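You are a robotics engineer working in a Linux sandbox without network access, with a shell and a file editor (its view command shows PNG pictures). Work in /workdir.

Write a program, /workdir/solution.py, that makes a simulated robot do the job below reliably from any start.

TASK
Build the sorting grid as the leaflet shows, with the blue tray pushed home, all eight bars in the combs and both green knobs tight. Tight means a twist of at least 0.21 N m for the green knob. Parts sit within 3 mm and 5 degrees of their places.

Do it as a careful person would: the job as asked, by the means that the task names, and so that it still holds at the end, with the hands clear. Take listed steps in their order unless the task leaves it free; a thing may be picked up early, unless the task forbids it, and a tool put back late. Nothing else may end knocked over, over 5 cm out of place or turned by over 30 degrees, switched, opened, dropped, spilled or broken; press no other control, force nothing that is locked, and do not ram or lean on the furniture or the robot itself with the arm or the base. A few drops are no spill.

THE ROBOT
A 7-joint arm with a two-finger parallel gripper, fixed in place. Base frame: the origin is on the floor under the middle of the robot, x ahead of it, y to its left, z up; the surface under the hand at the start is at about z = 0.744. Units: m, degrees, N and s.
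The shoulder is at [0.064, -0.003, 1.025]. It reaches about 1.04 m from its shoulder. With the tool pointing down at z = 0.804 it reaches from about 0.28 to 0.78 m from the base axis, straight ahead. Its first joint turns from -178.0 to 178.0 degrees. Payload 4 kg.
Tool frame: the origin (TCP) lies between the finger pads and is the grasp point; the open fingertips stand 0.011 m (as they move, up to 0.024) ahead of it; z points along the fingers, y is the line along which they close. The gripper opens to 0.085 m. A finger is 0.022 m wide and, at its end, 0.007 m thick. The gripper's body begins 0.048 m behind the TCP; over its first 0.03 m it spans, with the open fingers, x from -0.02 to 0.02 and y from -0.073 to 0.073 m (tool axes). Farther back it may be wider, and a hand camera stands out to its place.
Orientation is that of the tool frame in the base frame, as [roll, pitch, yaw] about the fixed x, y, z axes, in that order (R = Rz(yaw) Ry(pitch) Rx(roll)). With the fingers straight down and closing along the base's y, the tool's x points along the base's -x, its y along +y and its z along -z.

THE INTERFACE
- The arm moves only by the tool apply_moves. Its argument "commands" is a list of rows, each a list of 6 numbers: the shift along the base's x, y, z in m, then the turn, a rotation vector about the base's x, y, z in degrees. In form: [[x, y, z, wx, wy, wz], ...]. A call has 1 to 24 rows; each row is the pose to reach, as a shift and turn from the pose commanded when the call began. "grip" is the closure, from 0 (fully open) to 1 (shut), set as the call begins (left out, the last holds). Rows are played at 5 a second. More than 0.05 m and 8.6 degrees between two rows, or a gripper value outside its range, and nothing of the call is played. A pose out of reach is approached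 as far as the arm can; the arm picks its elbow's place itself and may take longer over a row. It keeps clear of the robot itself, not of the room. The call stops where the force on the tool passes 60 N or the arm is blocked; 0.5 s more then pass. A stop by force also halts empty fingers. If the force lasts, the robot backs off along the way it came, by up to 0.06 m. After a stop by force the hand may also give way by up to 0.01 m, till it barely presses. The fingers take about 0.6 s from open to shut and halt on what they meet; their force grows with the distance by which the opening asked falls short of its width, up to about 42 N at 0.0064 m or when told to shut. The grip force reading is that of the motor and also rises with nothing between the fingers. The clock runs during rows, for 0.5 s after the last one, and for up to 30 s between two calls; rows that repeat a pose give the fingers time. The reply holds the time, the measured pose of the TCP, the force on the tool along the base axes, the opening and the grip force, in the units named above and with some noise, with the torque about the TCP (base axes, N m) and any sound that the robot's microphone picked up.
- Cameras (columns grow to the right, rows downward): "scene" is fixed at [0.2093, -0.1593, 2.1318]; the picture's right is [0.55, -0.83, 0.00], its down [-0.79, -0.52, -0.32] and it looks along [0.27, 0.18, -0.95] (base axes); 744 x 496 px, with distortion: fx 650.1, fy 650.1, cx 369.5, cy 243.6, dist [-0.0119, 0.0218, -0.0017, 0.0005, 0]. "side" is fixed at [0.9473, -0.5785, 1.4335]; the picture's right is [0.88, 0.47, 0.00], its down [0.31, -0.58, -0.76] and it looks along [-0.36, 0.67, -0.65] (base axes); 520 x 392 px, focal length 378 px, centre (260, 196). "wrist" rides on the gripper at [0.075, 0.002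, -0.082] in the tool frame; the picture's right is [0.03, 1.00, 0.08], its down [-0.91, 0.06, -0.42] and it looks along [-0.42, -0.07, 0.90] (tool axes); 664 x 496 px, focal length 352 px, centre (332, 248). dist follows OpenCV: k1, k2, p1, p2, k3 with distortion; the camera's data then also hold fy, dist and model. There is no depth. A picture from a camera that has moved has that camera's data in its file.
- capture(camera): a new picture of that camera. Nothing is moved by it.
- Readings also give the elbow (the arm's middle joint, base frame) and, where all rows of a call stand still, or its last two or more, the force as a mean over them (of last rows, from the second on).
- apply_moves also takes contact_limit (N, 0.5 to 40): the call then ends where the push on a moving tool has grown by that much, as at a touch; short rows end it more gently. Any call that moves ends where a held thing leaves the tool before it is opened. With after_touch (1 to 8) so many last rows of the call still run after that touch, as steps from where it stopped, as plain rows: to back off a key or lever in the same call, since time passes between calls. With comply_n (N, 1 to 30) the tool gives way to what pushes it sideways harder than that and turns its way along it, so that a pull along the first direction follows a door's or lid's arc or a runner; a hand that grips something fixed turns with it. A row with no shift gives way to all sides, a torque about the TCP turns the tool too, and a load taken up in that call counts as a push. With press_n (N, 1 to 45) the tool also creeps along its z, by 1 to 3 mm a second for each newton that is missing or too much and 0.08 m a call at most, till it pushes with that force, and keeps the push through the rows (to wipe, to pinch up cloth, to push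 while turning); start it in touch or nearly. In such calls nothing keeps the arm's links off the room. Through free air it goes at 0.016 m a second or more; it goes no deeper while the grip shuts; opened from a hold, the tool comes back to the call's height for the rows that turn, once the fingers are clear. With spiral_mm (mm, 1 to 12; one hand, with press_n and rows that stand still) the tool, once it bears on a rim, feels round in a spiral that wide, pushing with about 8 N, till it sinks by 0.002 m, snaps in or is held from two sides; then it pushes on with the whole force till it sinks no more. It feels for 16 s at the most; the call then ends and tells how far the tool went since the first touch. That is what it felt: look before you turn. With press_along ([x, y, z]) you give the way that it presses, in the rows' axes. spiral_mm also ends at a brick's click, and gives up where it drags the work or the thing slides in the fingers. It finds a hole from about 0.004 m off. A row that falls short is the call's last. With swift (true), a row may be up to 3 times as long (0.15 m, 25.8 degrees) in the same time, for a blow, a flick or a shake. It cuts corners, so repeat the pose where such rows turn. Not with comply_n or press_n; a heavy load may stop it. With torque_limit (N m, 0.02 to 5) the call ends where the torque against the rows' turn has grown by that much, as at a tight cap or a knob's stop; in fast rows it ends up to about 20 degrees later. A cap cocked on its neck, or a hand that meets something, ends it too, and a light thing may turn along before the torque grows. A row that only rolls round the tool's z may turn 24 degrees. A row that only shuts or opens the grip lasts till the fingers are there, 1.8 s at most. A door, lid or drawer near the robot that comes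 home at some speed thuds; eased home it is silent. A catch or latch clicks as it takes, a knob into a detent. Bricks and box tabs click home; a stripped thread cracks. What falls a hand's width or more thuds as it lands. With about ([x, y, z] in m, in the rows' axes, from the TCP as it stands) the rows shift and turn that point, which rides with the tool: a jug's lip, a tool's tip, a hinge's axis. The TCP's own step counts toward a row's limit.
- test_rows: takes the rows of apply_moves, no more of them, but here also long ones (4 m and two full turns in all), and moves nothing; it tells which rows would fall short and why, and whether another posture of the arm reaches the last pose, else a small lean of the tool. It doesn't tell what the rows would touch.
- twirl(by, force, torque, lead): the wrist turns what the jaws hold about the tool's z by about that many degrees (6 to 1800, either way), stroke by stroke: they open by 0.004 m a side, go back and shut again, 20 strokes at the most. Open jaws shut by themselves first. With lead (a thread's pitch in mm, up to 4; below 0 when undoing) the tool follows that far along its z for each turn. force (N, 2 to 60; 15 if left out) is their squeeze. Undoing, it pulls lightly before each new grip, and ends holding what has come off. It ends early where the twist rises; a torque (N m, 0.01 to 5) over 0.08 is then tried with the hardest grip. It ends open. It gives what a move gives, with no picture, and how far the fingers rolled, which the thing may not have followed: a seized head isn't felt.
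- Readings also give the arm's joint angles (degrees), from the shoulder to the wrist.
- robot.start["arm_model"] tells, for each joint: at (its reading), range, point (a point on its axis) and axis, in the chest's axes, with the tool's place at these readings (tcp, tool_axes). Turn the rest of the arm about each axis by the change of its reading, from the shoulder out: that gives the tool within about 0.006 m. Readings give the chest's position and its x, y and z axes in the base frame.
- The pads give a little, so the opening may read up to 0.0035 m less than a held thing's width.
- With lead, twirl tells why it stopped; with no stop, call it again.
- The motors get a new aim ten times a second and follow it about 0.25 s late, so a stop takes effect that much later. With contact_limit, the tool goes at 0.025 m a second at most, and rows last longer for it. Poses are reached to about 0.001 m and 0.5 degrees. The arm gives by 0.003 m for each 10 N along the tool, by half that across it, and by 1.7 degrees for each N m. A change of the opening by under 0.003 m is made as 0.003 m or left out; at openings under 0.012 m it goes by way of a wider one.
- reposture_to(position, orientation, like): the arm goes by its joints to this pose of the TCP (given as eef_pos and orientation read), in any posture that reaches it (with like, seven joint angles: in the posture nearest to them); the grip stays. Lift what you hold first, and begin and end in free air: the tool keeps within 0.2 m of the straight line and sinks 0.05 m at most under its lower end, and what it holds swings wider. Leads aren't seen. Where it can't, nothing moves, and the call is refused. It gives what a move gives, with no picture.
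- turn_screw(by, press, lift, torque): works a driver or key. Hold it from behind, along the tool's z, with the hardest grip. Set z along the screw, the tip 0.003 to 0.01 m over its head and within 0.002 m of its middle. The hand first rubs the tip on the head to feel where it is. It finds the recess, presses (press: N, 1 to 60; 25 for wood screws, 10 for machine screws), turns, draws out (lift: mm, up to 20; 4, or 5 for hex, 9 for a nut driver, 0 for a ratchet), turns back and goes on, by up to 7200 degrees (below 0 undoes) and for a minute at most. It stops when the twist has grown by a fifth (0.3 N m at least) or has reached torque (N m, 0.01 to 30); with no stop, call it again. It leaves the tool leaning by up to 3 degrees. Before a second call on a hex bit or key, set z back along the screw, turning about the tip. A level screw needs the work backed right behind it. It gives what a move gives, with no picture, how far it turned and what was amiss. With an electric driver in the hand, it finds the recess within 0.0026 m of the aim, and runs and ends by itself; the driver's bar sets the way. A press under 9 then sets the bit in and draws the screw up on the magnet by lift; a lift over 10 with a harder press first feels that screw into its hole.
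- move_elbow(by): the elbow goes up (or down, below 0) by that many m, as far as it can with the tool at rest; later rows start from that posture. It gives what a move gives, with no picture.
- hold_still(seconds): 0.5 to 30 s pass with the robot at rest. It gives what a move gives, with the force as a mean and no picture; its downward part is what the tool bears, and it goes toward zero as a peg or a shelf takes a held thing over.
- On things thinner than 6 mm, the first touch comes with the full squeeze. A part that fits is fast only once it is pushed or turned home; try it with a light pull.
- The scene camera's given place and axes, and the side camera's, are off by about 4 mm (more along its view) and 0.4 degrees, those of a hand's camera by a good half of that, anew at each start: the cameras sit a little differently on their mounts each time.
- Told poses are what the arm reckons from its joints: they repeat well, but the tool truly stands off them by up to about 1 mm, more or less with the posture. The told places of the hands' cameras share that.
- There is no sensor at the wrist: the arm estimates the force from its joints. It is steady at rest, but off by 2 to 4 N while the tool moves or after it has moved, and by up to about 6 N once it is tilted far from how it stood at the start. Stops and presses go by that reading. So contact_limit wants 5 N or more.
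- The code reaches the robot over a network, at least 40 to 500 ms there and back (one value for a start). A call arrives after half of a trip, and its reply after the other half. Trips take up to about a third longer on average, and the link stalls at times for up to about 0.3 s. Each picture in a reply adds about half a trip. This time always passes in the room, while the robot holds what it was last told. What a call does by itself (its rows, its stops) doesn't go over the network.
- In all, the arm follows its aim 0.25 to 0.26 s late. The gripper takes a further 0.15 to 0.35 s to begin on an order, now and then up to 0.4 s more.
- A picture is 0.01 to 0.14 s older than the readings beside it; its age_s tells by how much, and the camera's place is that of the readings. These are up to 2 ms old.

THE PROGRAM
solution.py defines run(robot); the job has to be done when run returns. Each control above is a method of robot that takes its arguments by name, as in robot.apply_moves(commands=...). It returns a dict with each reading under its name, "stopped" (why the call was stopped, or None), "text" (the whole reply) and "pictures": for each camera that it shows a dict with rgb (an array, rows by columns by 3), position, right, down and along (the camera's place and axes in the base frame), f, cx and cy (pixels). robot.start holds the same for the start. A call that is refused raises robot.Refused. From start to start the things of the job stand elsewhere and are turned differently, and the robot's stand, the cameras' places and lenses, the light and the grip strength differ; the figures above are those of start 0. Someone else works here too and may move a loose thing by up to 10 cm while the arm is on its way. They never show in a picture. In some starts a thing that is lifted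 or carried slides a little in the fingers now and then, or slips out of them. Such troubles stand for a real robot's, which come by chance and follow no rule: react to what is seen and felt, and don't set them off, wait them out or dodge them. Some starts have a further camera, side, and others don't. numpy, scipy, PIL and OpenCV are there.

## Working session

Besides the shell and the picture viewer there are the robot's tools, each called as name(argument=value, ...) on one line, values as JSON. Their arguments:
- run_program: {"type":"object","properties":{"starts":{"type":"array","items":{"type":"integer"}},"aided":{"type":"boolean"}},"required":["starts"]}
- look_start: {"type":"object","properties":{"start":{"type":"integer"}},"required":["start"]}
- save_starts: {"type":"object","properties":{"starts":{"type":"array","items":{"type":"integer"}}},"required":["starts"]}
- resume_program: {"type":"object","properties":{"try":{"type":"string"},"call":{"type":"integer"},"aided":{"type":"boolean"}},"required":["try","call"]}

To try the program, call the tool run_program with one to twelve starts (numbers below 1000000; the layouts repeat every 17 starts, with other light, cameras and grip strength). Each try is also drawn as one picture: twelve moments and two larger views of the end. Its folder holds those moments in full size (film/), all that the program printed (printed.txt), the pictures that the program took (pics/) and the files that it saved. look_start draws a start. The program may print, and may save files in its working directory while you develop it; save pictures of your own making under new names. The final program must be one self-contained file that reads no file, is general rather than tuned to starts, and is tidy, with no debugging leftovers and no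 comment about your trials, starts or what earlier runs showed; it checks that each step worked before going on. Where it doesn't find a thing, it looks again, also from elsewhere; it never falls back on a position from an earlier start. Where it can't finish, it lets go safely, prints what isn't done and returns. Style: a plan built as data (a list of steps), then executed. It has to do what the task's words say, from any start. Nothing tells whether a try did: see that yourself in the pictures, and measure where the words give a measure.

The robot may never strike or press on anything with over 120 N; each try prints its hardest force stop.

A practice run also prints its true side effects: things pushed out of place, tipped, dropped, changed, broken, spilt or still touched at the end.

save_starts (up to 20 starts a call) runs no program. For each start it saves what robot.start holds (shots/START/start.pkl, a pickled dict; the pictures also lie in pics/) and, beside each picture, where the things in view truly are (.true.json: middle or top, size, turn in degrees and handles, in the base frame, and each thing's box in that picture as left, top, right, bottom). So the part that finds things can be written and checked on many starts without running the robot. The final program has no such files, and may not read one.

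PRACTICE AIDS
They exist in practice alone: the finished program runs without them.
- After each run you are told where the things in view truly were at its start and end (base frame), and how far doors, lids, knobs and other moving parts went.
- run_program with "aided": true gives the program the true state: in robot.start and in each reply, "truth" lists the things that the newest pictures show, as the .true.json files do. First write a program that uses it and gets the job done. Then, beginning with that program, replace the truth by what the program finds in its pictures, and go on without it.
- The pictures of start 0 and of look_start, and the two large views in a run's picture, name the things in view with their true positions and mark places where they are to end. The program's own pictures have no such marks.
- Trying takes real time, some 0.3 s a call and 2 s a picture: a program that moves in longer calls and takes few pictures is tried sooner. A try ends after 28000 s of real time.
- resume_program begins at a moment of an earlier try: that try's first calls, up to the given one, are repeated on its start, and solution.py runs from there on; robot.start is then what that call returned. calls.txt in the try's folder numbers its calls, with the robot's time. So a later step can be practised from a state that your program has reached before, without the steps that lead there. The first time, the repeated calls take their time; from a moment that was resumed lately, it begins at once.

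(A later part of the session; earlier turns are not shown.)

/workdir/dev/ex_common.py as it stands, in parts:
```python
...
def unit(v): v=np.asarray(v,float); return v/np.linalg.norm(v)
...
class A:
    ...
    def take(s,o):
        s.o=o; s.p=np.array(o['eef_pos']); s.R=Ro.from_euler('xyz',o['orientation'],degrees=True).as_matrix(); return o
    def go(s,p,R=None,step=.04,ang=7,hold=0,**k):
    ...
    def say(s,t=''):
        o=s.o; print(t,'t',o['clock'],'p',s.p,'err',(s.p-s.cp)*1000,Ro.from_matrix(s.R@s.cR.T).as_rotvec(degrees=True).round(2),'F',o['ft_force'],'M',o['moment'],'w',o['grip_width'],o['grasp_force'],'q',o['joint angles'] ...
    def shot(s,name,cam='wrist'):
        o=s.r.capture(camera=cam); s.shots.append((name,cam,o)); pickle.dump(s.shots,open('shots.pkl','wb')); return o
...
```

run_program(starts=[0], aided=true)

```text
start 0: the program ran to its end; ended at 44 s after 43 calls; force stops 0; side effects: none; picture: runs/003_start0/film.png
truly, at the start (base frame, m): brown grid frame middle [0.624, 0.186, 0.783], turned -52.0 degrees; blue catch tray middle [0.507, 0.076, 0.761], turned 45.0 degrees; black comb middle [0.299, 0.202, 0.76], turned -147.0 degrees; yellow clamp strip middle [0.356, 0.243, 0.764], turned 11.0 degrees; grid bar middle [0.471, 0.294, 0.754], turned 102.0 degrees; grid bar middle [0.299, 0.397, 0.75], turned 26.0 degrees; grid bar middle [0.386, 0.385, 0.754], turned 40.0 degrees; grid bar middle [0.584, 0.501, 0.75], turned -104.0 degrees; black comb middle [0.643, -0.151, 0.76], turned 41.0 degrees; yellow clamp strip middle [0.672, -0.098, 0.764], turned 35.0 degrees; grid bar middle [0.752, 0.105, 0.75], turned 30.0 degrees; grid bar middle [0.774, -0.256, 0.75], turned -143.0 degrees; grid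 bar middle [0.799, -0.134, 0.75], turned -55.0 degrees; grid bar middle [0.91, 0.041, 0.75], turned 121.0 degrees; green knob middle [0.38, 0.12, 0.754], turned -79.0 degrees; green knob middle [0.543, -0.064, 0.754], turned -128.0 degrees
truly, at the end (base frame, m): brown grid frame middle [0.624, 0.186, 0.783], turned -52.0 degrees; blue catch tray middle [0.507, 0.076, 0.761], turned 45.0 degrees; black comb middle [0.299, 0.202, 0.76], turned -147.0 degrees; yellow clamp strip middle [0.356, 0.243, 0.764], turned 11.0 degrees; grid bar middle [0.471, 0.294, 0.754], turned 102.0 degrees; grid bar middle [0.299, 0.397, 0.75], turned 26.0 degrees; grid bar middle [0.386, 0.385, 0.754], turned 40.0 degrees; grid bar middle [0.584, 0.501, 0.75], turned -104.0 degrees; black comb middle [0.643, -0.151, 0.76], turned 41.0 degrees; yellow clamp strip middle [0.672, -0.098, 0.764], turned 35.0 degrees; grid bar middle [0.752, 0.105, 0.75], turned 30.0 degrees; grid bar middle [0.774, -0.256, 0.75], turned -143.0 degrees; grid bar middle [0.799, -0.134, 0.75], turned -55.0 degrees; grid bar middle [0.91, 0.041, 0.75], turned 121.0 degrees; green knob middle [0.38, 0.12, 0.754], turned -79.0 degrees; green knob middle [0.543, -0.064, 0.754], turned -128.0 degrees
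nd (1 is at the shoulder); short by 0.012 m and 7.0 degrees)
joints allow a turn about the tool's z of: [350.0, 0.0]
chest position: [0.0, -0.0001, 1.0247]
chest axes: [[1.0, 0.0, 0.0], [0.0, 1.0, 0.0], [0.0, 0.0, 1.0]]
strip t 33.5 p [ 0.6822 -0.0896  0.8466] err [0. 0. 0.] [0. 0. 0.] F [-0.1, 0.4, 0.8] M [-0.05, -0.08, 0.05] w 0.0851 0.0 q [-26.0, 83.3, -100.6, 50.4, 93.8, 108.4, 175.4]
SHORT 0.030205892911217152 clock: 34.5
eef_pos: [0.6817, -0.0904, 0.8463]
orientation: [-177.3, -5.6, -160.5]
ft_force: [0.0, -0.6, 0.0]
moment: [0.09, 0.03, 0.04]
grip_width: 0.0851
grasp_force: 0.0
joint angles: [-26.1, 83.8, -102.0, 50.9, 95.1, 109.1, 175.2]
elbow: [0.4289, -0.1961, 1.0763]
out of reach, approached as far as the arm can: row 1 (row 1: joint 7 at its end (1 is at the shoulder); short by 0.002 m and 6.0 degrees)
joints allow a turn about the tool's z of: [350.0, 0.0]
chest position: [0.0, -0.0001, 1.0247]
chest axes: [[1.0, 0.0, 0.0], [0.0, 1.0, 0.0], [0.0, 0.0, 1.0]]
strip t 34.5 p [ 0.6817 -0.0904  0.8463] err [0. 0. 0.] [0. 0. 0.] F [0.0, -0.6, 0.0] M [0.09, 0.03, 0.04] w 0.0851 0.0 q [-26.1, 83.8, -102.0, 50.9, 95.1, 109.1, 175.2]
strip t 36.8 p [ 0.6776 -0.0872  0.8671] err [-0.1674  0.0398 -0.2814] [0.12 0.08 0.12] F [1.0, -0.5, 0.9] M [0.13, 0.32, -0.05] w 0.0851 0.2 q [-37.4, 80.0, -98.8, 72.7, 90.3, 94.7, 132.3]
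knob t 39.6 p [ 0.5753 -0.0275  0.8062] err [-0.0693  0.0521 -0.1803] [0.09 0.2  0.05] F [0.5, -1.9, -1.1] M [0.39, 0.15, -0.04] w 0.0851 0.1 q [-28.0, 80.3, -86.5, 73.8, 77.5, 104.4, 172.3]
SHORT 0.0495556978382262 clock: 41.0
eef_pos: [0.568, -0.0302, 0.8113]
orientation: [178.4, -11.3, -134.3]
ft_force: [1.0, -0.8, -0.8]
moment: [0.21, 0.13, -0.1]
grip_width: 0.0851
grasp_force: 0.1
joint angles: [-29.6, 91.4, -106.7, 79.4, 92.0, 117.3, 175.6]
elbow: [0.4191, -0.219, 1.0211]
out of reach, approached as far as the arm can: row 2 (row 2: joint 6, 7 at its end (1 is at the shoulder); short by 0.006 m and 6.0 degrees)
joints allow a turn about the tool's z of: [350.0, 0.0]
chest position: [0.0, -0.0001, 1.0247]
chest axes: [[1.0, -0.0001, 0.0], [0.0001, 1.0, 0.0], [0.0, 0.0, 1.0]]
knob t 41.0 p [ 0.568  -0.0302  0.8113] err [0. 0. 0.] [0. 0. 0.] F [1.0, -0.8, -0.8] M [0.21, 0.13, -0.1] w 0.0851 0.1 q [-29.6, 91.4, -106.7, 79.4, 92.0, 117.3, 175.6]
knob t 43.9 p [ 0.5574 -0.057   0.8393] err [ 0.1762 -0.4643 -0.2587] [-0.34  0.28 -0.17] F [1.1, -0.4, -0.4] M [0.21, 0.25, -0.01] w 0.0851 0.0 q [-46.1, 79.6, -98.0, 101.6, 87.4, 92.4, 111.7]
```

```bash
cd /workdir; ls runs/003_start0 runs/003_start0/*/ | head -80; head -c 5000 runs/003_start0/printed.txt | tail -c 2500; head -20 runs/003_start0/calls.txt | cut -c1-200; python3 -c "
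import pickle,cv2,numpy as np
S=pickle.load(open('runs/003_start0/shots.pkl','rb'))
W=[o['pictures'][c]['rgb'][:,:,::-1] for n,c,o in S if c=='wrist']
print(len(W))
for k in range(3):
    a=W[6*k:6*k+6]
    cv2.imwrite(f'v/w{k}.png',np.vstack([np.hstack(a[2*j:2*j+2]) for j in range(3)]))
"
```

```text
runs/003_start0:
calls.txt
film
film.png
pics
printed.txt
shots.pkl
solution.py

runs/003_start0/film/:
00_0s.png
01_6s.png
02_9s.png
03_14s.png
04_15s.png
05_20s.png
06_25s.png
07_31s.png
08_37s.png
09_44s.png
10_44s.png
11_44s.png

runs/003_start0/pics/:
000_scene.json
000_scene.png
000_side.json
000_side.png
000_wrist.json
000_wrist.png
002_wrist.json
002_wrist.png
005_wrist.json
005_wrist.png
007_wrist.json
007_wrist.png
008_side.json
008_side.png
009_scene.json
009_scene.png
011_wrist.json
011_wrist.png
015_wrist.json
015_wrist.png
016_side.json
016_side.png
017_scene.json
017_scene.png
019_wrist.json
019_wrist.png
022_wrist.json
022_wrist.png
024_wrist.json
024_wrist.png
027_wrist.json
027_wrist.png
029_wrist.json
029_wrist.png
031_wrist.json
031_wrist.png
034_wrist.json
034_wrist.png
036_wrist.json
036_wrist.png
038_wrist.json
038_wrist.png
041_wrist.json
041_wrist.png
043_wrist.json
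043_wrist.png
045_wrist.json
045_wrist.png
048_wrist.json
048_wrist.png
049_side.json
049_side.png
050_scene.json
050_scene.png
: [15.0, 67.1, -72.5, 24.1, 64.3, 117.5, 175.3]
elbow: [0.4351, 0.0899, 1.1939]
out of reach, approached as far as the arm can: row 10 (row 10: joint 6, 7 at its end (1 is at the shoulder); short by 0.038 m and 4.0 degrees)
joints allow a turn about the tool's z of: [360.0, 0.0]
chest position: [0.0, -0.0001, 1.0247]
chest axes: [[1.0, 0.0, 0.0], [0.0, 1.0, 0.0], [0.0, 0.0, 1.0]]
clock: 3.8
eef_pos: [0.6119, 0.239, 0.9748]
orientation: [-179.4, -13.5, -146.0]
ft_force: [0.7, -1.2, -0.1]
moment: [0.1, 0.24, 0.0]
grip_width: 0.0851
grasp_force: 0.0
joint angles: [15.0, 67.1, -72.5, 24.1, 64.3, 117.5, 175.3]
elbow: [0.4351, 0.0899, 1.1939]
out of reach, approached as far as the arm can: row 10 (row 10: joint 6, 7 at its end (1 is at the shoulder); short by 0.038 m and 4.0 degrees)
joints allow a turn about the tool's z of: [360.0, 0.0]
chest position: [0.0, -0.0001, 1.0247]
chest axes: [[1.0, 0.0, 0.0], [0.0, 1.0, 0.0], [0.0, 0.0, 1.0]] dict_keys(['stopped', 'text', 'clock', 'eef_pos', 'orientation', 'ft_force', 'moment', 'grip_width', 'grasp_force', 'joint angles', 'elbow', 'out of reach, approached as far as the arm can', "joints allow a turn about the tool's z of", 'chest position', 'chest axes', 'truth', 'pictures']) dict_keys([])
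 t 3.8 p [0.6119 0.239  0.9748] err [0. 0. 0.] [0. 0. 0.] F [0.7, -1.2, -0.1] M [0.1, 0.24, 0.0] w 0.0851 0.0 q [15.0, 67.1, -72.5, 24.1, 64.3, 117.5, 175.3]
taken dict_keys(['stopped', 'text', 'taken', 'truth', 'pictures'])
 t 6.2 p [0.5813 0.1733 0.9459] err [0.9977 0.0522 0.2052] [ 0.14 -0.02  0.03] F [0.6, 1.6, 0.2] M [-0.15, 0.24, -0.08] w 0.0851 0.1 q [-24.6, 59.6, -88.5, 89.0, 66.2, 75.7, 153.3]
SHORT 0.021757388272582667 clock: 8.4
eef_pos: [0.5882, 0.1422, 0.9385]
orientation: [178.8, 20.8, -119.2]
ft_force: [1.5, -0.3, 1.8]
moment: [-0.01, 0.25, 0.01]
grip_width: 0.0851
grasp_force: 0.1
joint angles: [-23.4, 89.8, -127.4, 89.3, 90.9, 106.6, 175.4]
elbow: [0.4401, -0.1811, 1.032]
out of reach, approached as far as the arm can: row 4 (row 4: joint 7 at its end (1 is at the shoulder); short by 0.004 m and 4.0 degrees)
joints allow a turn about the tool's z of: [350.0, 0.0]
chest position: [0.0, -0.0001, 1.0247]
chest axes: [[1.0, 0.0, 0.0], [0.0, 1.0, 0.0], [0.0, 0.0, 1.0]]
 t 8.4 p [0.5882 0.1422 0.9385] err [0. 0. 0.] [0. 0. 0.] F [1.5, -0.3, 1.8] M [-0.01, 0.25, 0.01] w 0.0851 0.1 q [-23.4, 89.8, -127.4, 89.3, 90.9, 106.6, 175.4]
SHORT 0.054767559787976296 clock: 9.7
eef_pos: [0.5883, 0.1422, 0.9387]
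orientation: [178.1 3.8 s apply_moves
2 3.9 s capture
3 6.2 s apply_moves
4 6.2 s capture
5 8.4 s apply_moves
6 8.6 s capture
7 8.7 s capture
8 8.8 s capture
9 9.7 s apply_moves
10 9.8 s capture
11 11.9 s apply_moves
12 14.3 s apply_moves
13 14.4 s capture
14 14.5 s capture
15 14.7 s capture
16 17.1 s apply_moves
17 17.1 s capture
18 19.8 s apply_moves
19 19.9 s capture
20 21.9 s apply_moves
18
```

View /workdir/v/w0.png

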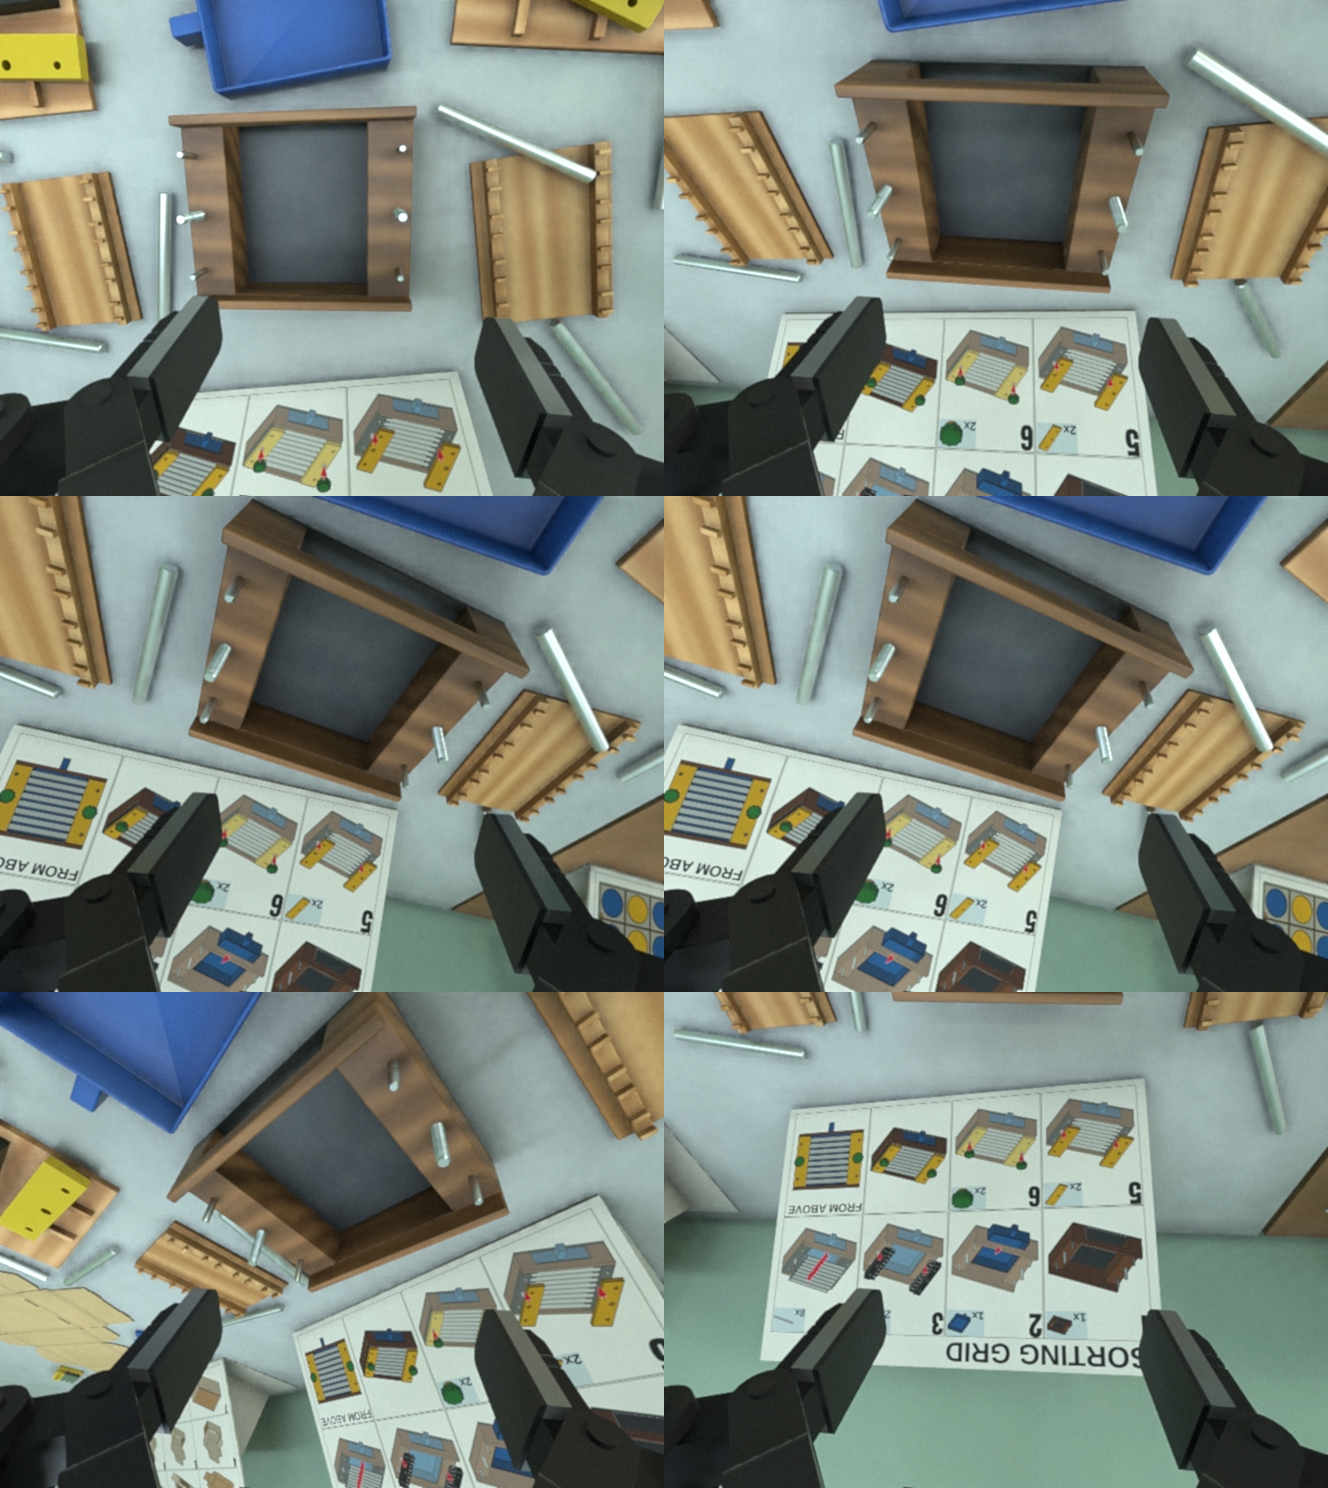

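View /workdir/v/w1.png

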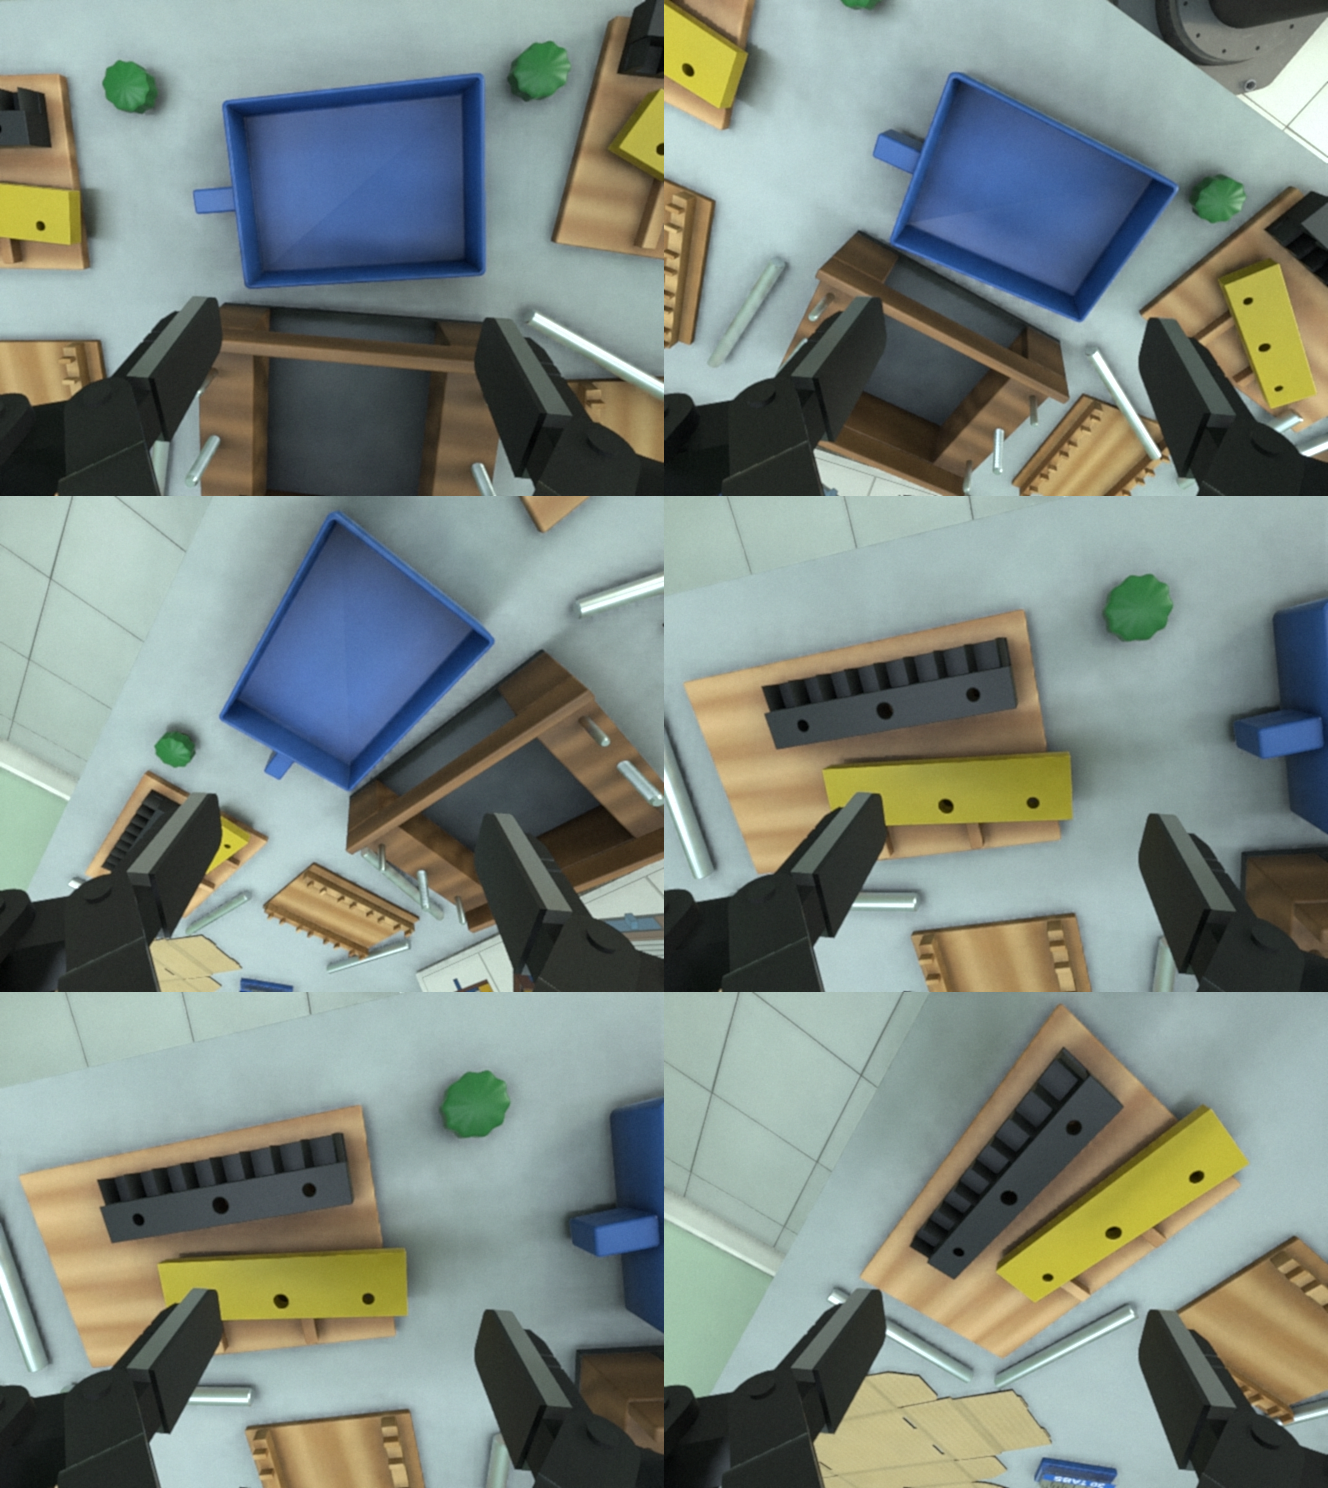

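View /workdir/v/w2.png

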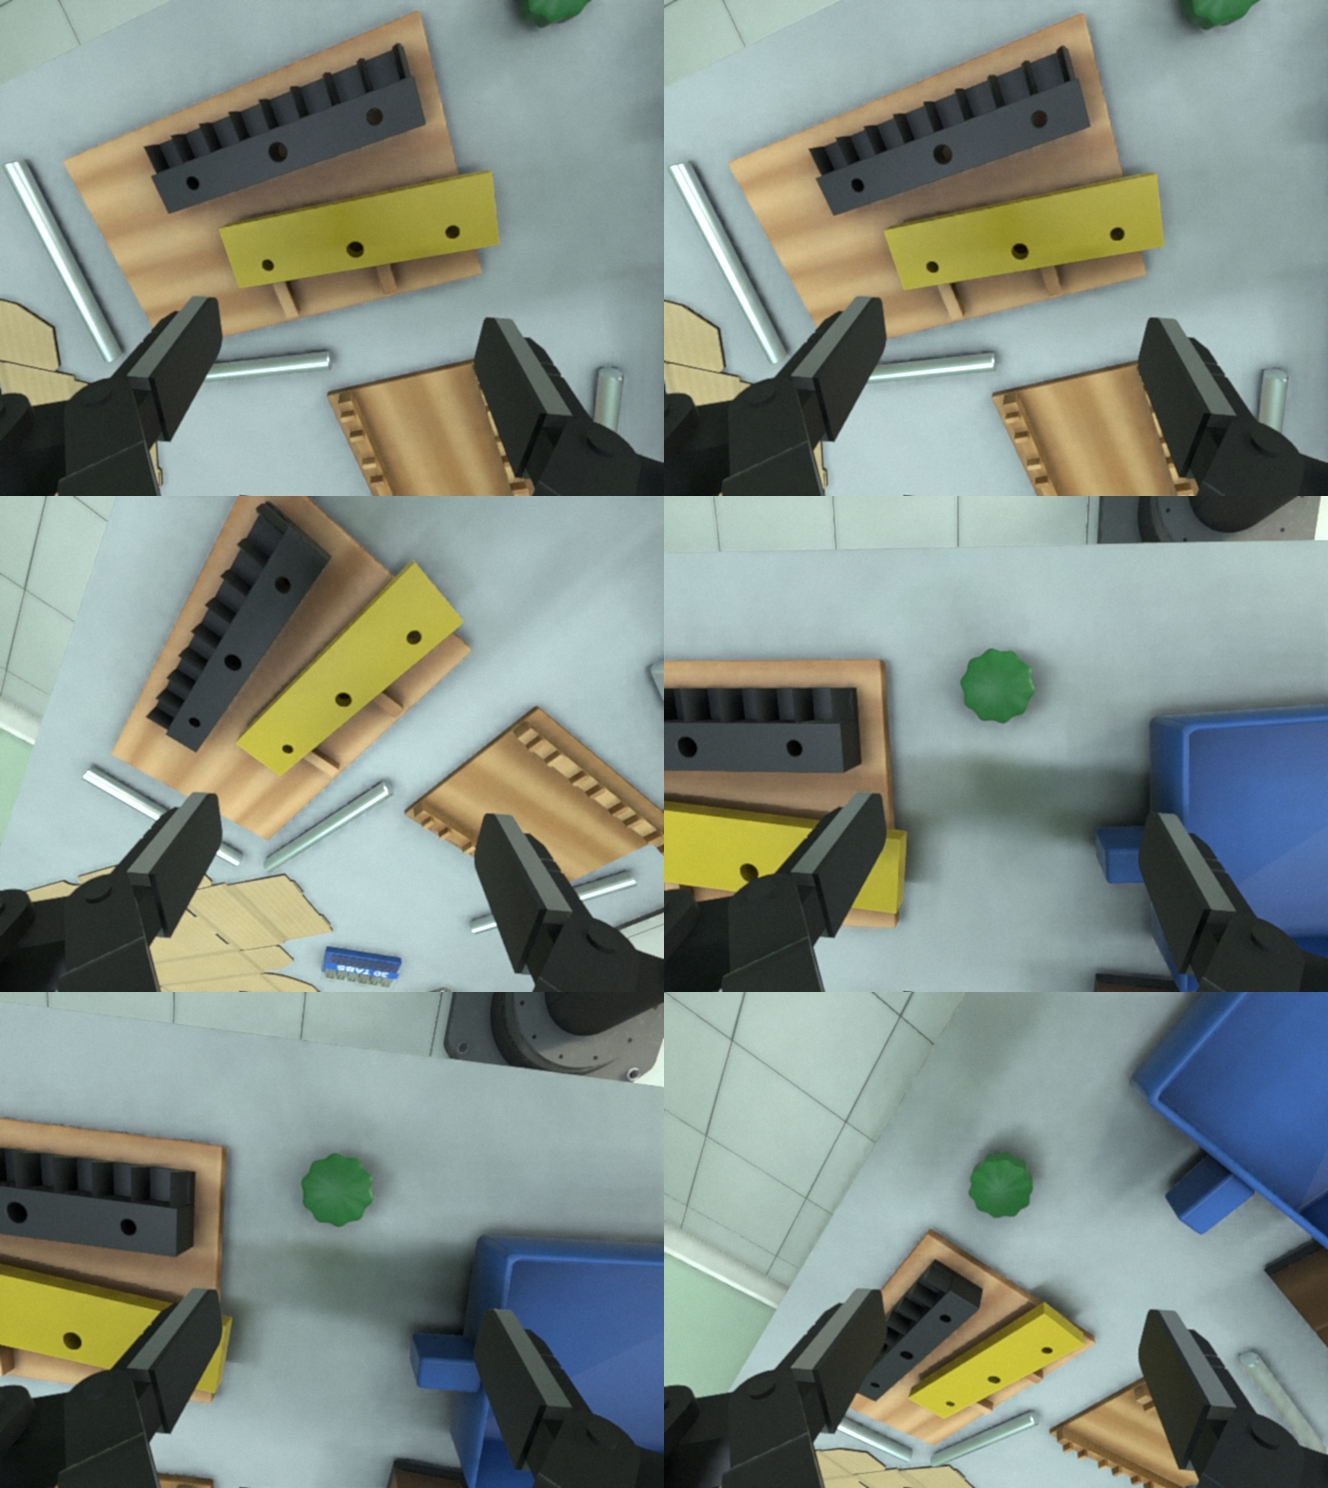

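```bash
cd /workdir; cat >> dev/ex_common.py <<'E'
def rod(w):
    import cv2
    return cv2.Rodrigues(np.asarray(w,float))[0]
def aim(x,z=(0,0,-1)):
    z=unit(z); x=np.asarray(x,float); x=unit(x-z*(x@z)); return np.c_[x,np.cross(z,x),z]
def hd(a): return np.array([np.cos(np.radians(a)),np.sin(np.radians(a)),0])
class Kin:
    def __init__(s,start):
        m=start.get('arm_model') or MODEL; s.at=np.radians(m['at']); s.rng=np.radians(m['range']); o=np.array(start['chest position'])
        s.pt=np.array(m['point'])+o; s.ax=np.array(m['axis']); s.tcp=np.array(m['tcp'])+o; s.R0=np.array(m['tool_axes']).T
    def fk(s,q):
        R=np.eye(3);t=np.zeros(3);P=[];W=[]
        for p,w,d in zip(s.pt,s.ax,q-s.at):
            P.append(R@p+t);W.append(R@w);R=R@rod(w*d);t=P[-1]-R@p
        return R@s.tcp+t,R@s.R0,np.array(P),np.array(W)
    def ik(s,p,R):
        w=p-.31*R[:,2]
        for q3 in (0,.35,-.35,.7,-.7):
            q=np.array([np.arctan2(w[1],w[0]-.06),.7,q3,1.3,0,1.1,0])
            x=s.fk(q)[1]; q[6]=-np.arctan2(R[:,0]@x[:,1],R[:,0]@x[:,0])
            for i in range(40):
                a,B,P,W=s.fk(q); e=np.r_[p-a,.3*Ro.from_matrix(R@B.T).as_rotvec()]
                if np.linalg.norm(e)<1e-4: break
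                J=np.c_[np.cross(W,a-P),.3*W].T; J[:,2]=0
                d=J.T@np.linalg.solve(J@J.T+1e-4*np.eye(6),e); q+=d*min(1,.5/abs(d).max())
            else: continue
            q=(q+np.pi)%(2*np.pi)-np.pi
            if (q>s.rng[:,0]+.03).all() and (q<s.rng[:,1]-.03).all(): return np.degrees(q)
MODEL={'at': [54.44, 15.47, 0.56, 84.4, -0.16, 80.11, 126.13], 'range': [[-175.0, 175.0], [-126.0, 126.0], [-175.0, 175.0], [2.0, 145.0], [-175.0, 175.0], [-117.0, 117.0], [-175.0, 175.0]], 'point': [[0.06, 0.0, -0.1284], [0.0644, -0.0031, 0.0], [0.1022, 0.0388, 0.2028], [0.1297, 0.0882, 0.4055], [0.2456, 0.2578, 0.3698], [0.307, 0.3422, 0.3516], [0.3069, 0.3424, 0.1841]], 'axis': [[0.0, 0.0, 1.0], [-0.8135, 0.5816, 0.0], [-0.1551, -0.217, -0.9638], [-0.808, 0.5892, -0.0026], [-0.5809, -0.7958, 0.1714], [-0.8077, 0.5896, 0.0001], [-0.0002, -0.0004, 1.0]], 'tcp': [0.3069, 0.3424, 0.0421], 'tool_axes': [[-1.0, 0.0, -0.0002], [0.0, 1.0, 0.0004], [0.0002, 0.0004, -1.0]]}
class B(A):
    def __init__(s,robot):
        A.__init__(s,robot); s.k=Kin(robot.start)
    def jump(s,p,R):
        p=np.asarray(p,float); q=s.k.ik(p,R)
        if q is None: print('no ik',p); return
        try: s.take(s.r.reposture_to(position=list(map(float,p)),orientation=list(map(float,Ro.from_matrix(R).as_euler('xyz',degrees=True))),like=list(map(float,q))))
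        except s.r.Refused as e: print('refused',e); return
        s.cp=p.copy(); s.cR=R.copy(); return True
    def trav(s,p,R,**k):
        p=np.asarray(p,float); q=s.k.ik(p,R)
        if q is None: print('no ik',p); return
        q0=np.array(s.o['joint angles']); n=int(abs(q-q0).max()//100)+1; p0=s.cp.copy()
        for i in range(1,n): s.go(p0+(p-p0)*i/n,s.k.fk(np.radians(q0+(q-q0)*i/n))[1],**k)
        return s.go(p,R,hold=2,**k)
    def grip(s,w,n=4): return s.go(s.cp,hold=n,grip=float(np.clip(1-w/.085,0,1)))
    def view(s,tgt,dist,yaw,lean,zmin=0):
        x=hd(yaw); R=aim(x,[0,0,-np.cos(np.radians(lean))]-x*np.sin(np.radians(lean)))
        p=np.asarray(tgt)-R@s.camR@unit([0,-.15,1])*dist-R@s.camp
        return s.trav(p,R)
    def T(s,n,cam=None):
        T=(s.r.capture(camera=cam) if cam else s.r.start)['truth']; T=T['things'] if isinstance(T,dict) else T
        return [t for t in T if n in t['name']]
Z=np.array([0,0,1.])
E
cat dev/ex_common.py - > solution.py <<'E'
def run(robot):
    a=B(robot)
    fr=a.T('frame')[0]; y=fr['yaw']+90; c=np.array(fr['centre']); zt=fr['foot_top_z'][0]
    a.jump([.5,.1,1.0],aim(hd(y))); a.say('jump')
    a.go(a.cp,hold=2); a.say('still')
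    for yy,le in ((0,0),(45,0),(90,-10),(90,20),(130,10),(0,-10),(-45,5),(-90,-10),(-90,20),(-135,10),(-180,0),(-180,30)):
        if a.view(c,.24,y+yy,le): a.say('v'); a.shot('frame')
    if a.view(c-hd(y)*.077-Z*.02,.19,y-180,35): a.say('v'); a.shot('frame')
    a.go(a.cp+Z*.05)
    for n,d in (('tray',.21),('comb',.17),('knob',.155)):
        t=a.T(n)[-1]
        for yy,le in ((-180,20),(-90,20),(0,0),(90,20)):
            if a.view(t['centre'],d,y+yy,le): a.say(n); a.shot(n)
        a.go(a.cp+Z*.05)
    a.trav([.7,-.2,.95],aim(hd(28))); a.shot('h','side')
    a.trav([.7,-.2,.95],aim(hd(-62))); a.shot('h','side')
    a.grip(.02); a.shot('h','side')
    a.trav([.575,-.02,.85],aim(hd(y+90)))
    for w in (0,.012,.016,.02,.035,.05):
        a.go([.575,-.02,zt+.032]); a.grip(w); a.say('w%g'%w); a.shot('w')
        o=a.go([.575,-.02,zt+.01],step=.001,contact_limit=6); a.say('touch')
    print(o['text'])
    a.go(a.cp+Z*.12)
    p=c-hd(y)*.0725
    a.trav([p[0],p[1],zt+.14],aim(hd(y+90))); a.grip(.03)
    a.go([p[0],p[1],zt+.055],step=.005,contact_limit=8);a.say('down'); a.grip(0); a.say('grip'); a.shot('g')
    a.go(a.cp+Z*.05,step=.005); a.say('lift'); a.take(robot.hold_still(seconds=1)); a.say('lift'); a.shot('g'); print(a.T('frame','side'))
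    a.go(a.cp-Z*.05,step=.005); a.grip(.05); a.go(a.cp+Z*.09); print(a.T('frame','side'))
    p=c+hd(y-90)*.0745+hd(y)*0
    a.trav([p[0],p[1],zt+.14],aim(hd(y))); a.grip(.05)
    a.go([p[0],p[1],zt+.04],step=.005,contact_limit=8);a.say('down'); a.grip(0); a.say('grip'); a.shot('g')
    a.go(a.cp+Z*.05,step=.005); a.say('lift'); a.take(robot.hold_still(seconds=1)); a.say('lift'); a.shot('g'); print(a.T('frame','side'))
    a.go(a.cp-Z*.05,step=.005); a.grip(.05); a.go(a.cp+Z*.09); print(a.T('frame','side'))
E
```

```text
(no output)
```

run_program(starts=[0], aided=true)

```text
start 0: the program ran to its end; ended at 208 s after 118 calls; force stops 0; side effects: none; picture: runs/004_start0/film.png
truly, at the start (base frame, m): brown grid frame middle [0.624, 0.186, 0.783], turned -52.0 degrees; blue catch tray middle [0.507, 0.076, 0.761], turned 45.0 degrees; black comb middle [0.299, 0.202, 0.76], turned -147.0 degrees; yellow clamp strip middle [0.356, 0.243, 0.764], turned 11.0 degrees; grid bar middle [0.471, 0.294, 0.754], turned 102.0 degrees; grid bar middle [0.299, 0.397, 0.75], turned 26.0 degrees; grid bar middle [0.386, 0.385, 0.754], turned 40.0 degrees; grid bar middle [0.584, 0.501, 0.75], turned -104.0 degrees; black comb middle [0.643, -0.151, 0.76], turned 41.0 degrees; yellow clamp strip middle [0.672, -0.098, 0.764], turned 35.0 degrees; grid bar middle [0.752, 0.105, 0.75], turned 30.0 degrees; grid bar middle [0.774, -0.256, 0.75], turned -143.0 degrees; grid bar middle [0.799, -0.134, 0.75], turned -55.0 degrees; grid bar middle [0.91, 0.041, 0.75], turned 121.0 degrees; green knob middle [0.38, 0.12, 0.754], turned -79.0 degrees; green knob middle [0.543, -0.064, 0.754], turned -128.0 degrees
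truly, at the end (base frame, m): brown grid frame middle [0.624, 0.186, 0.783], turned -52.0 degrees; blue catch tray middle [0.507, 0.076, 0.761], turned 45.0 degrees; black comb middle [0.299, 0.202, 0.76], turned -147.0 degrees; yellow clamp strip middle [0.356, 0.243, 0.764], turned 11.0 degrees; grid bar middle [0.471, 0.294, 0.754], turned 102.0 degrees; grid bar middle [0.299, 0.397, 0.75], turned 26.0 degrees; grid bar middle [0.386, 0.385, 0.754], turned 40.0 degrees; grid bar middle [0.584, 0.501, 0.75], turned -104.0 degrees; black comb middle [0.643, -0.151, 0.76], turned 41.0 degrees; yellow clamp strip middle [0.672, -0.098, 0.764], turned 35.0 degrees; grid bar middle [0.752, 0.105, 0.75], turned 30.0 degrees; grid bar middle [0.774, -0.256, 0.75], turned -143.0 degrees; grid bar middle [0.799, -0.134, 0.75], turned -55.0 degrees; grid bar middle [0.91, 0.041, 0.75], turned 121.0 degrees; green knob middle [0.38, 0.12, 0.754], turned -79.0 degrees; green knob middle [0.543, -0.064, 0.754], turned -128.0 degrees
[-0.9, 44.2, -28.6, 84.9, 23.4, 57.0, 94.3]
lift t 174.2 p [0.5672 0.1414 0.8492] err [0.3308 0.0355 0.2   ] [0.02 0.14 0.  ] F [2.4, -0.2, -14.9] M [-0.29, 0.9, -0.12] w 0.0129 41.7 q [-0.9, 44.2, -28.6, 84.9, 23.4, 57.0, 94.3]
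[{'name': 'brown grid frame', 'centre': [0.616, 0.181, 0.806], 'size': [0.184, 0.154, 0.078], 'yaw': -52.0, 'tilt': 21, 'foot_top_z': [0.742, 0.87]}]
SHORT 0.004332920408647132 clock: 177.3
eef_pos: [0.5669, 0.1403, 0.8032]
orientation: [179.5, 0.1, 128.1]
ft_force: [-5.1, -4.4, -4.0]
moment: [-0.03, 0.43, 0.34]
grip_width: 0.0073
grasp_force: 41.5
joint angles: [-0.3, 47.6, -26.8, 88.1, 25.6, 50.0, 92.6]
elbow: [0.369, -0.0081, 1.31]
joints allow a turn about the tool's z of: [330.0, -110.0]
chest position: [0.0, -0.0001, 1.0247]
chest axes: [[1.0, 0.0, 0.0], [0.0, 1.0, 0.0001], [0.0, -0.0001, 1.0]]
[{'name': 'brown grid frame', 'centre': [0.624, 0.186, 0.783], 'size': [0.184, 0.154, 0.078], 'yaw': -52.0, 'tilt': 0, 'foot_top_z': [0.744, 0.823]}]
SHORT 0.004472220992973768 clock: 186.2
eef_pos: [0.6701, 0.1285, 0.8797]
orientation: [-179.1, 0.1, 38.0]
ft_force: [0.4, -0.8, -0.2]
mean force: [0.59, -0.4, -0.22]
moment: [0.04, 0.29, 0.11]
grip_width: 0.0502
grasp_force: 0.0
joint angles: [8.4, 51.5, -7.0, 57.1, 5.0, 72.1, 23.6]
elbow: [0.3861, 0.0431, 1.287]
joints allow a turn about the tool's z of: [220.0, -170.0]
chest position: [0.0, -0.0001, 1.0247]
chest axes: [[1.0, 0.0, 0.0], [0.0, 1.0, 0.0], [0.0, 0.0, 1.0]]
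down t 192.4 p [0.6703 0.1268 0.7836] err [ 0.4332 -0.4932 -0.4   ] [0. 0. 0.] F [1.4, -1.2, 0.8] M [0.15, 0.33, 0.25] w 0.0502 0.0 q [8.3, 57.7, -6.6, 62.8, 5.6, 60.3, 23.3]
grip t 194.6 p [0.6702 0.1275 0.7837] err [ 0.3332  0.2068 -0.3   ] [-0.09 -0.7  -0.  ] F [3.7, 0.2, 1.3] M [0.17, 0.3, 0.08] w 0.0353 41.8 q [8.5, 57.3, -6.5, 63.7, 5.7, 59.1, 23.1]
lift t 198.3 p [0.6695 0.1274 0.8333] err [-0.3668  0.1068 -0.7   ] [-0.38 -0.17  0.  ] F [2.0, 0.0, -16.5] M [-0.85, -0.34, -0.13] w 0.0353 41.7 q [8.6, 53.9, -6.7, 60.9, 5.6, 65.8, 23.2]
lift t 199.9 p [0.6697 0.1271 0.8335] err [-0.1668 -0.1932 -0.5   ] [-0.38 -0.17  0.  ] F [2.3, 0.0, -16.3] M [-0.85, -0.3, -0.13] w 0.0353 41.5 q [8.6, 53.9, -6.7, 60.9, 5.6, 65.8, 23.2]
[{'name': 'brown grid frame', 'centre': [0.623, 0.185, 0.832], 'size': [0.184, 0.154, 0.078], 'yaw': -52.0, 'tilt': 1, 'foot_top_z': [0.792, 0.873]}]
[{'name': 'brown grid frame', 'centre': [0.624, 0.186, 0.783], 'size': [0.184, 0.154, 0.078], 'yaw': -52.0, 'tilt': 0, 'foot_top_z': [0.744, 0.823]}]
```

```bash
cd /workdir; cut -c1-230 runs/004*/printed.txt | head -32
```

```text
jump t 5.9 p [0.5002 0.1001 0.9998] err [ 0.2  0.1 -0.2] [-0.06  0.08  0.1 ] F [0.8, 1.2, -1.0] M [-0.24, 0.35, -0.02] w 0.0851 0.0 q [12.8, 21.8, 0.3, 87.9, -0.1, 70.4, 25.6]
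still t 7.1 p [0.5001 0.1003 0.9997] err [ 0.1  0.3 -0.3] [-0.06  0.08  0.2 ] F [0.8, 1.2, -0.9] M [-0.24, 0.36, -0.03] w 0.0851 0.1 q [12.9, 21.8, 0.3, 87.9, -0.1, 70.4, 25.6]
v t 9.1 p [0.6279 0.1696 0.9319] err [-0.066   0.0297 -0.0881] [-0.06  0.08  0.2 ] F [0.9, -1.2, -0.2] M [0.2, 0.24, -0.09] w 0.0851 0.1 q [16.6, 43.8, 0.2, 62.3, -0.1, 74.0, 21.8]
v t 11.7 p [0.6384 0.1772 0.9315] err [-0.0219  0.0132 -0.4881] [-0.11 -0.09  0.  ] F [0.0, 0.3, 0.2] M [-0.06, 0.07, 0.05] w 0.0851 0.0 q [12.5, 46.1, -10.2, 58.7, 7.7, 75.8, 61.5]
v t 14.2 p [0.6564 0.169  0.9283] err [ 0.1076 -0.6626 -0.2108] [ 0.06 -0.08  0.08] F [0.3, 0.9, 0.9] M [-0.14, 0.05, -0.01] w 0.0851 0.0 q [3.1, 54.0, -23.6, 46.7, 9.5, 85.2, 108.9]
v t 16.4 p [0.609  0.2307 0.9257] err [0.2021 0.2473 0.3063] [ 0.12 -0.15 -0.23] F [-0.4, -1.0, 1.7] M [0.23, 0.07, 0.03] w 0.0851 0.0 q [27.3, 43.3, -11.0, 69.1, 29.4, 69.7, 81.8]
v t 18.7 p [0.6087 0.2051 0.9311] err [0.0734 0.1001 0.1616] [-0.02 -0.1   0.  ] F [1.6, -1.0, 1.0] M [0.11, 0.38, 0.02] w 0.0851 0.1 q [8.6, 40.0, -27.3, 75.9, 27.1, 62.1, 127.2]
v t 23.7 p [0.6078 0.1534 0.9288] err [ 0.1374 -0.3076  0.2892] [0.08 0.06 0.12] F [0.7, 0.0, 1.7] M [-0.03, 0.29, 0.07] w 0.0851 0.1 q [12.0, 34.5, -2.0, 81.7, -3.9, 54.9, 26.6]
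v t 26.2 p [0.6278 0.1701 0.9314] err [-0.3016  0.1076 -0.6303] [0.  0.  0.1] F [-0.1, 0.1, -0.5] M [-0.07, 0.01, 0.02] w 0.0851 0.1 q [19.9, 47.7, 10.4, 55.1, -9.4, 82.6, -17.8]
v t 28.8 p [0.5918 0.2026 0.9286] err [0.0924 0.2626 0.0892] [-0.16 -0.12  0.  ] F [-0.3, -0.5, -0.8] M [0.0, 0.03, -0.04] w 0.0851 0.2 q [41.1, 40.5, 28.0, 74.1, -8.9, 65.9, -68.2]
v t 31.0 p [0.6387 0.1412 0.9251] err [-0.5021 -0.3473 -0.2937] [ 0.25 -0.16 -0.1 ] F [2.5, 2.0, -0.5] M [-0.28, 0.42, 0.2] w 0.0851 0.2 q [10.5, 53.4, 15.3, 48.3, -28.1, 92.2, -49.8]
v t 33.5 p [0.6065 0.1693 0.9308] err [ 0.0878  0.2709 -0.1384] [-0.  -0.   0.1] F [1.0, -0.8, 1.1] M [0.15, 0.16, -0.04] w 0.0851 0.1 q [27.0, 39.9, 28.0, 74.7, -29.4, 69.3, -91.4]
v t 36.1 p [0.62   0.2029 0.9315] err [-0.034   0.4703 -0.4881] [-0.02 -0.14  0.2 ] F [0.3, -1.9, 0.2] M [0.2, 0.03, -0.16] w 0.0851 0.1 q [38.2, 47.9, 41.3, 62.9, -29.9, 79.0, -143.2]
v t 38.3 p [0.561  0.1564 0.9157] err [0.406  0.41   0.1776] [-0.25  0.18  0.05] F [1.4, -0.9, 3.1] M [0.12, 0.55, 0.08] w 0.0851 0.1 q [26.7, 24.2, 23.6, 113.4, -56.7, 29.3, -101.9]
v t 40.6 p [0.5243 0.1231 0.8581] err [ 0.1926  0.2665 -0.0341] [0.   0.13 0.06] F [1.2, -0.7, 4.7] M [-0.01, 0.7, 0.13] w 0.0851 0.2 q [11.1, 27.6, 11.6, 128.3, -101.7, 25.5, -48.0]
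tray t 43.4 p [0.4779 0.0698 0.8793] err [-0.0853 -0.2694 -0.0987] [ 0.12 -0.16 -0.  ] F [1.2, -1.0, 1.8] M [0.3, 0.4, 0.04] w 0.0851 0.0 q [26.1, 21.7, 33.0, 123.8, -51.5, 32.5, -95.3]
tray t 47.2 p [0.513  0.0471 0.8792] err [ 0.0694  0.1147 -0.1987] [ 0.19 -0.09 -0.17] F [2.1, 0.4, 0.7] M [-0.01, 0.4, 0.06] w 0.0851 0.0 q [5.4, 39.1, 16.1, 87.4, -25.3, 71.7, -31.9]
tray t 51.2 p [0.5028 0.0559 0.8814] err [-0.0444 -0.1151  0.0729] [ 0.14 -0.02  0.1 ] F [1.6, -1.2, 0.8] M [0.24, 0.25, -0.05] w 0.0851 0.0 q [5.8, 29.2, -1.7, 100.6, 0.9, 50.2, 30.3]
tray t 55.1 p [0.501  0.1048 0.8791] err [-0.0694 -0.2147 -0.2987] [0.08 0.06 0.1 ] F [-1.5, -0.3, 0.3] M [0.05, -0.02, 0.1] w 0.0851 0.0 q [17.8, 29.3, -12.1, 106.8, 36.1, 47.0, 74.2]
comb t 66.1 p [ 0.6346 -0.1453  0.8464] err [ 0.0307 -0.7314 -0.0053] [-0.06  0.08 -0.1 ] F [0.5, 0.4, 2.6] M [-0.16, 0.37, 0.05] w 0.0851 0.2 q [-5.7, 45.6, 30.6, 86.0, -50.3, 55.2, -84.5]
comb t 69.8 p [ 0.6363 -0.1597  0.8464] err [-0.2686 -0.2693 -0.0053] [-0.06  0.07 -0.07] F [1.2, 1.4, 0.1] M [-0.24, 0.24, 0.06] w 0.0851 0.2 q [-15.8, 64.6, 17.7, 38.9, -24.6, 96.3, -24.7]
comb t 73.8 p [ 0.6278 -0.1758  0.8426] err [-0.2155 -0.0747  0.4876] [ 0.16  0.12 -0.1 ] F [0.0, -0.7, -0.8] M [0.2, 0.05, 0.02] w 0.0851 0.1 q [-15.3, 49.0, 4.2, 69.2, -3.7, 62.1, 57.7]
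comb t 77.8 p [ 0.6491 -0.1426  0.8463] err [-0.3314 -0.0307 -0.1053] [ 0.  -0.  -0.1] F [-2.1, -1.5, 0.1] M [0.18, -0.16, 0.18] w 0.0851 0.1 q [-11.0, 42.8, -7.4, 86.5, 30.4, 40.6, 112.5]
knob t 89.5 p [ 0.5423 -0.0533  0.828 ] err [ 0.0117 -0.3672 -0.4078] [-0.2   0.1   0.07] F [0.1, -0.7, 2.4] M [0.08, 0.17, 0.13] w 0.0851 0.1 q [5.1, 36.2, 31.2, 111.7, -59.2, 40.9, -74.8]
knob t 93.2 p [ 0.5318 -0.0647  0.8278] err [-0.1328  0.0117 -0.6078] [-0.06  0.07  0.03] F [2.7, 1.9, -0.3] M [-0.21, 0.47, 0.19] w 0.0851 0.0 q [-5.2, 47.8, 18.6, 81.1, -25.3, 72.4, -20.1]
knob t 97.2 p [ 0.5238 -0.0904  0.8218] err [-0.1547  0.103   0.0181] [-0.02 -0.14 -0.2 ] F [1.0, 0.5, 0.4] M [-0.08, 0.28, 0.01] w 0.0851 0.0 q [-11.6, 37.4, -0.5, 99.1, 0.4, 43.4, 48.7]
knob t 101.2 p [ 0.5538 -0.0632  0.8278] err [-0.2672  0.0883 -0.6078] [0.22 0.05 0.03] F [-1.1, -2.3, -0.1] M [0.25, -0.18, 0.14] w 0.0851 0.1 q [-1.8, 35.1, -6.1, 108.0, 40.0, 31.4, 91.6]
w0 t 123.3 p [ 0.5747 -0.0202  0.7759] err [-0.3 -0.2 -0.1] [ 0.14 -0.02  0.1 ] F [-0.9, -1.0, -0.6] M [0.11, -0.05, -0.08] w 0.0 33.7 q [-17.3, 49.2, -25.2, 90.8, 26.5, 46.0, 109.3]
STOP stopped in row 12: the force on the tool changed by as much as was asked; the commanded pose now lies on the row's line, as far along as the tool got
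touch t 126.4 p [ 0.5748 -0.0198  0.7681] err [0. 0. 0.] [0. 0. 0.] F [0.2, -0.6, 1.8] M [0.07, 0.18, 0.15] w 0.0 33.6 q [-17.1, 50.0, -24.8, 90.9, 26.9, 45.1, 109.0]
w0.012 t 129.2 p [ 0.5752 -0.0206  0.7753] err [ 0.2 -0.6 -0.7] [-0.02 -0.14 -0.  ] F [1.0, -0.3, -1.4] M [0.07, 0.24, -0.11] w 0.0119 0.0 q [-17.4, 49.3, -25.2, 90.8, 26.6, 45.9, 109.3]
STOP stopped in row 11: the force on the tool changed by as much as was asked; the commanded pose now lies on the row's line, as far along as the tool got
```

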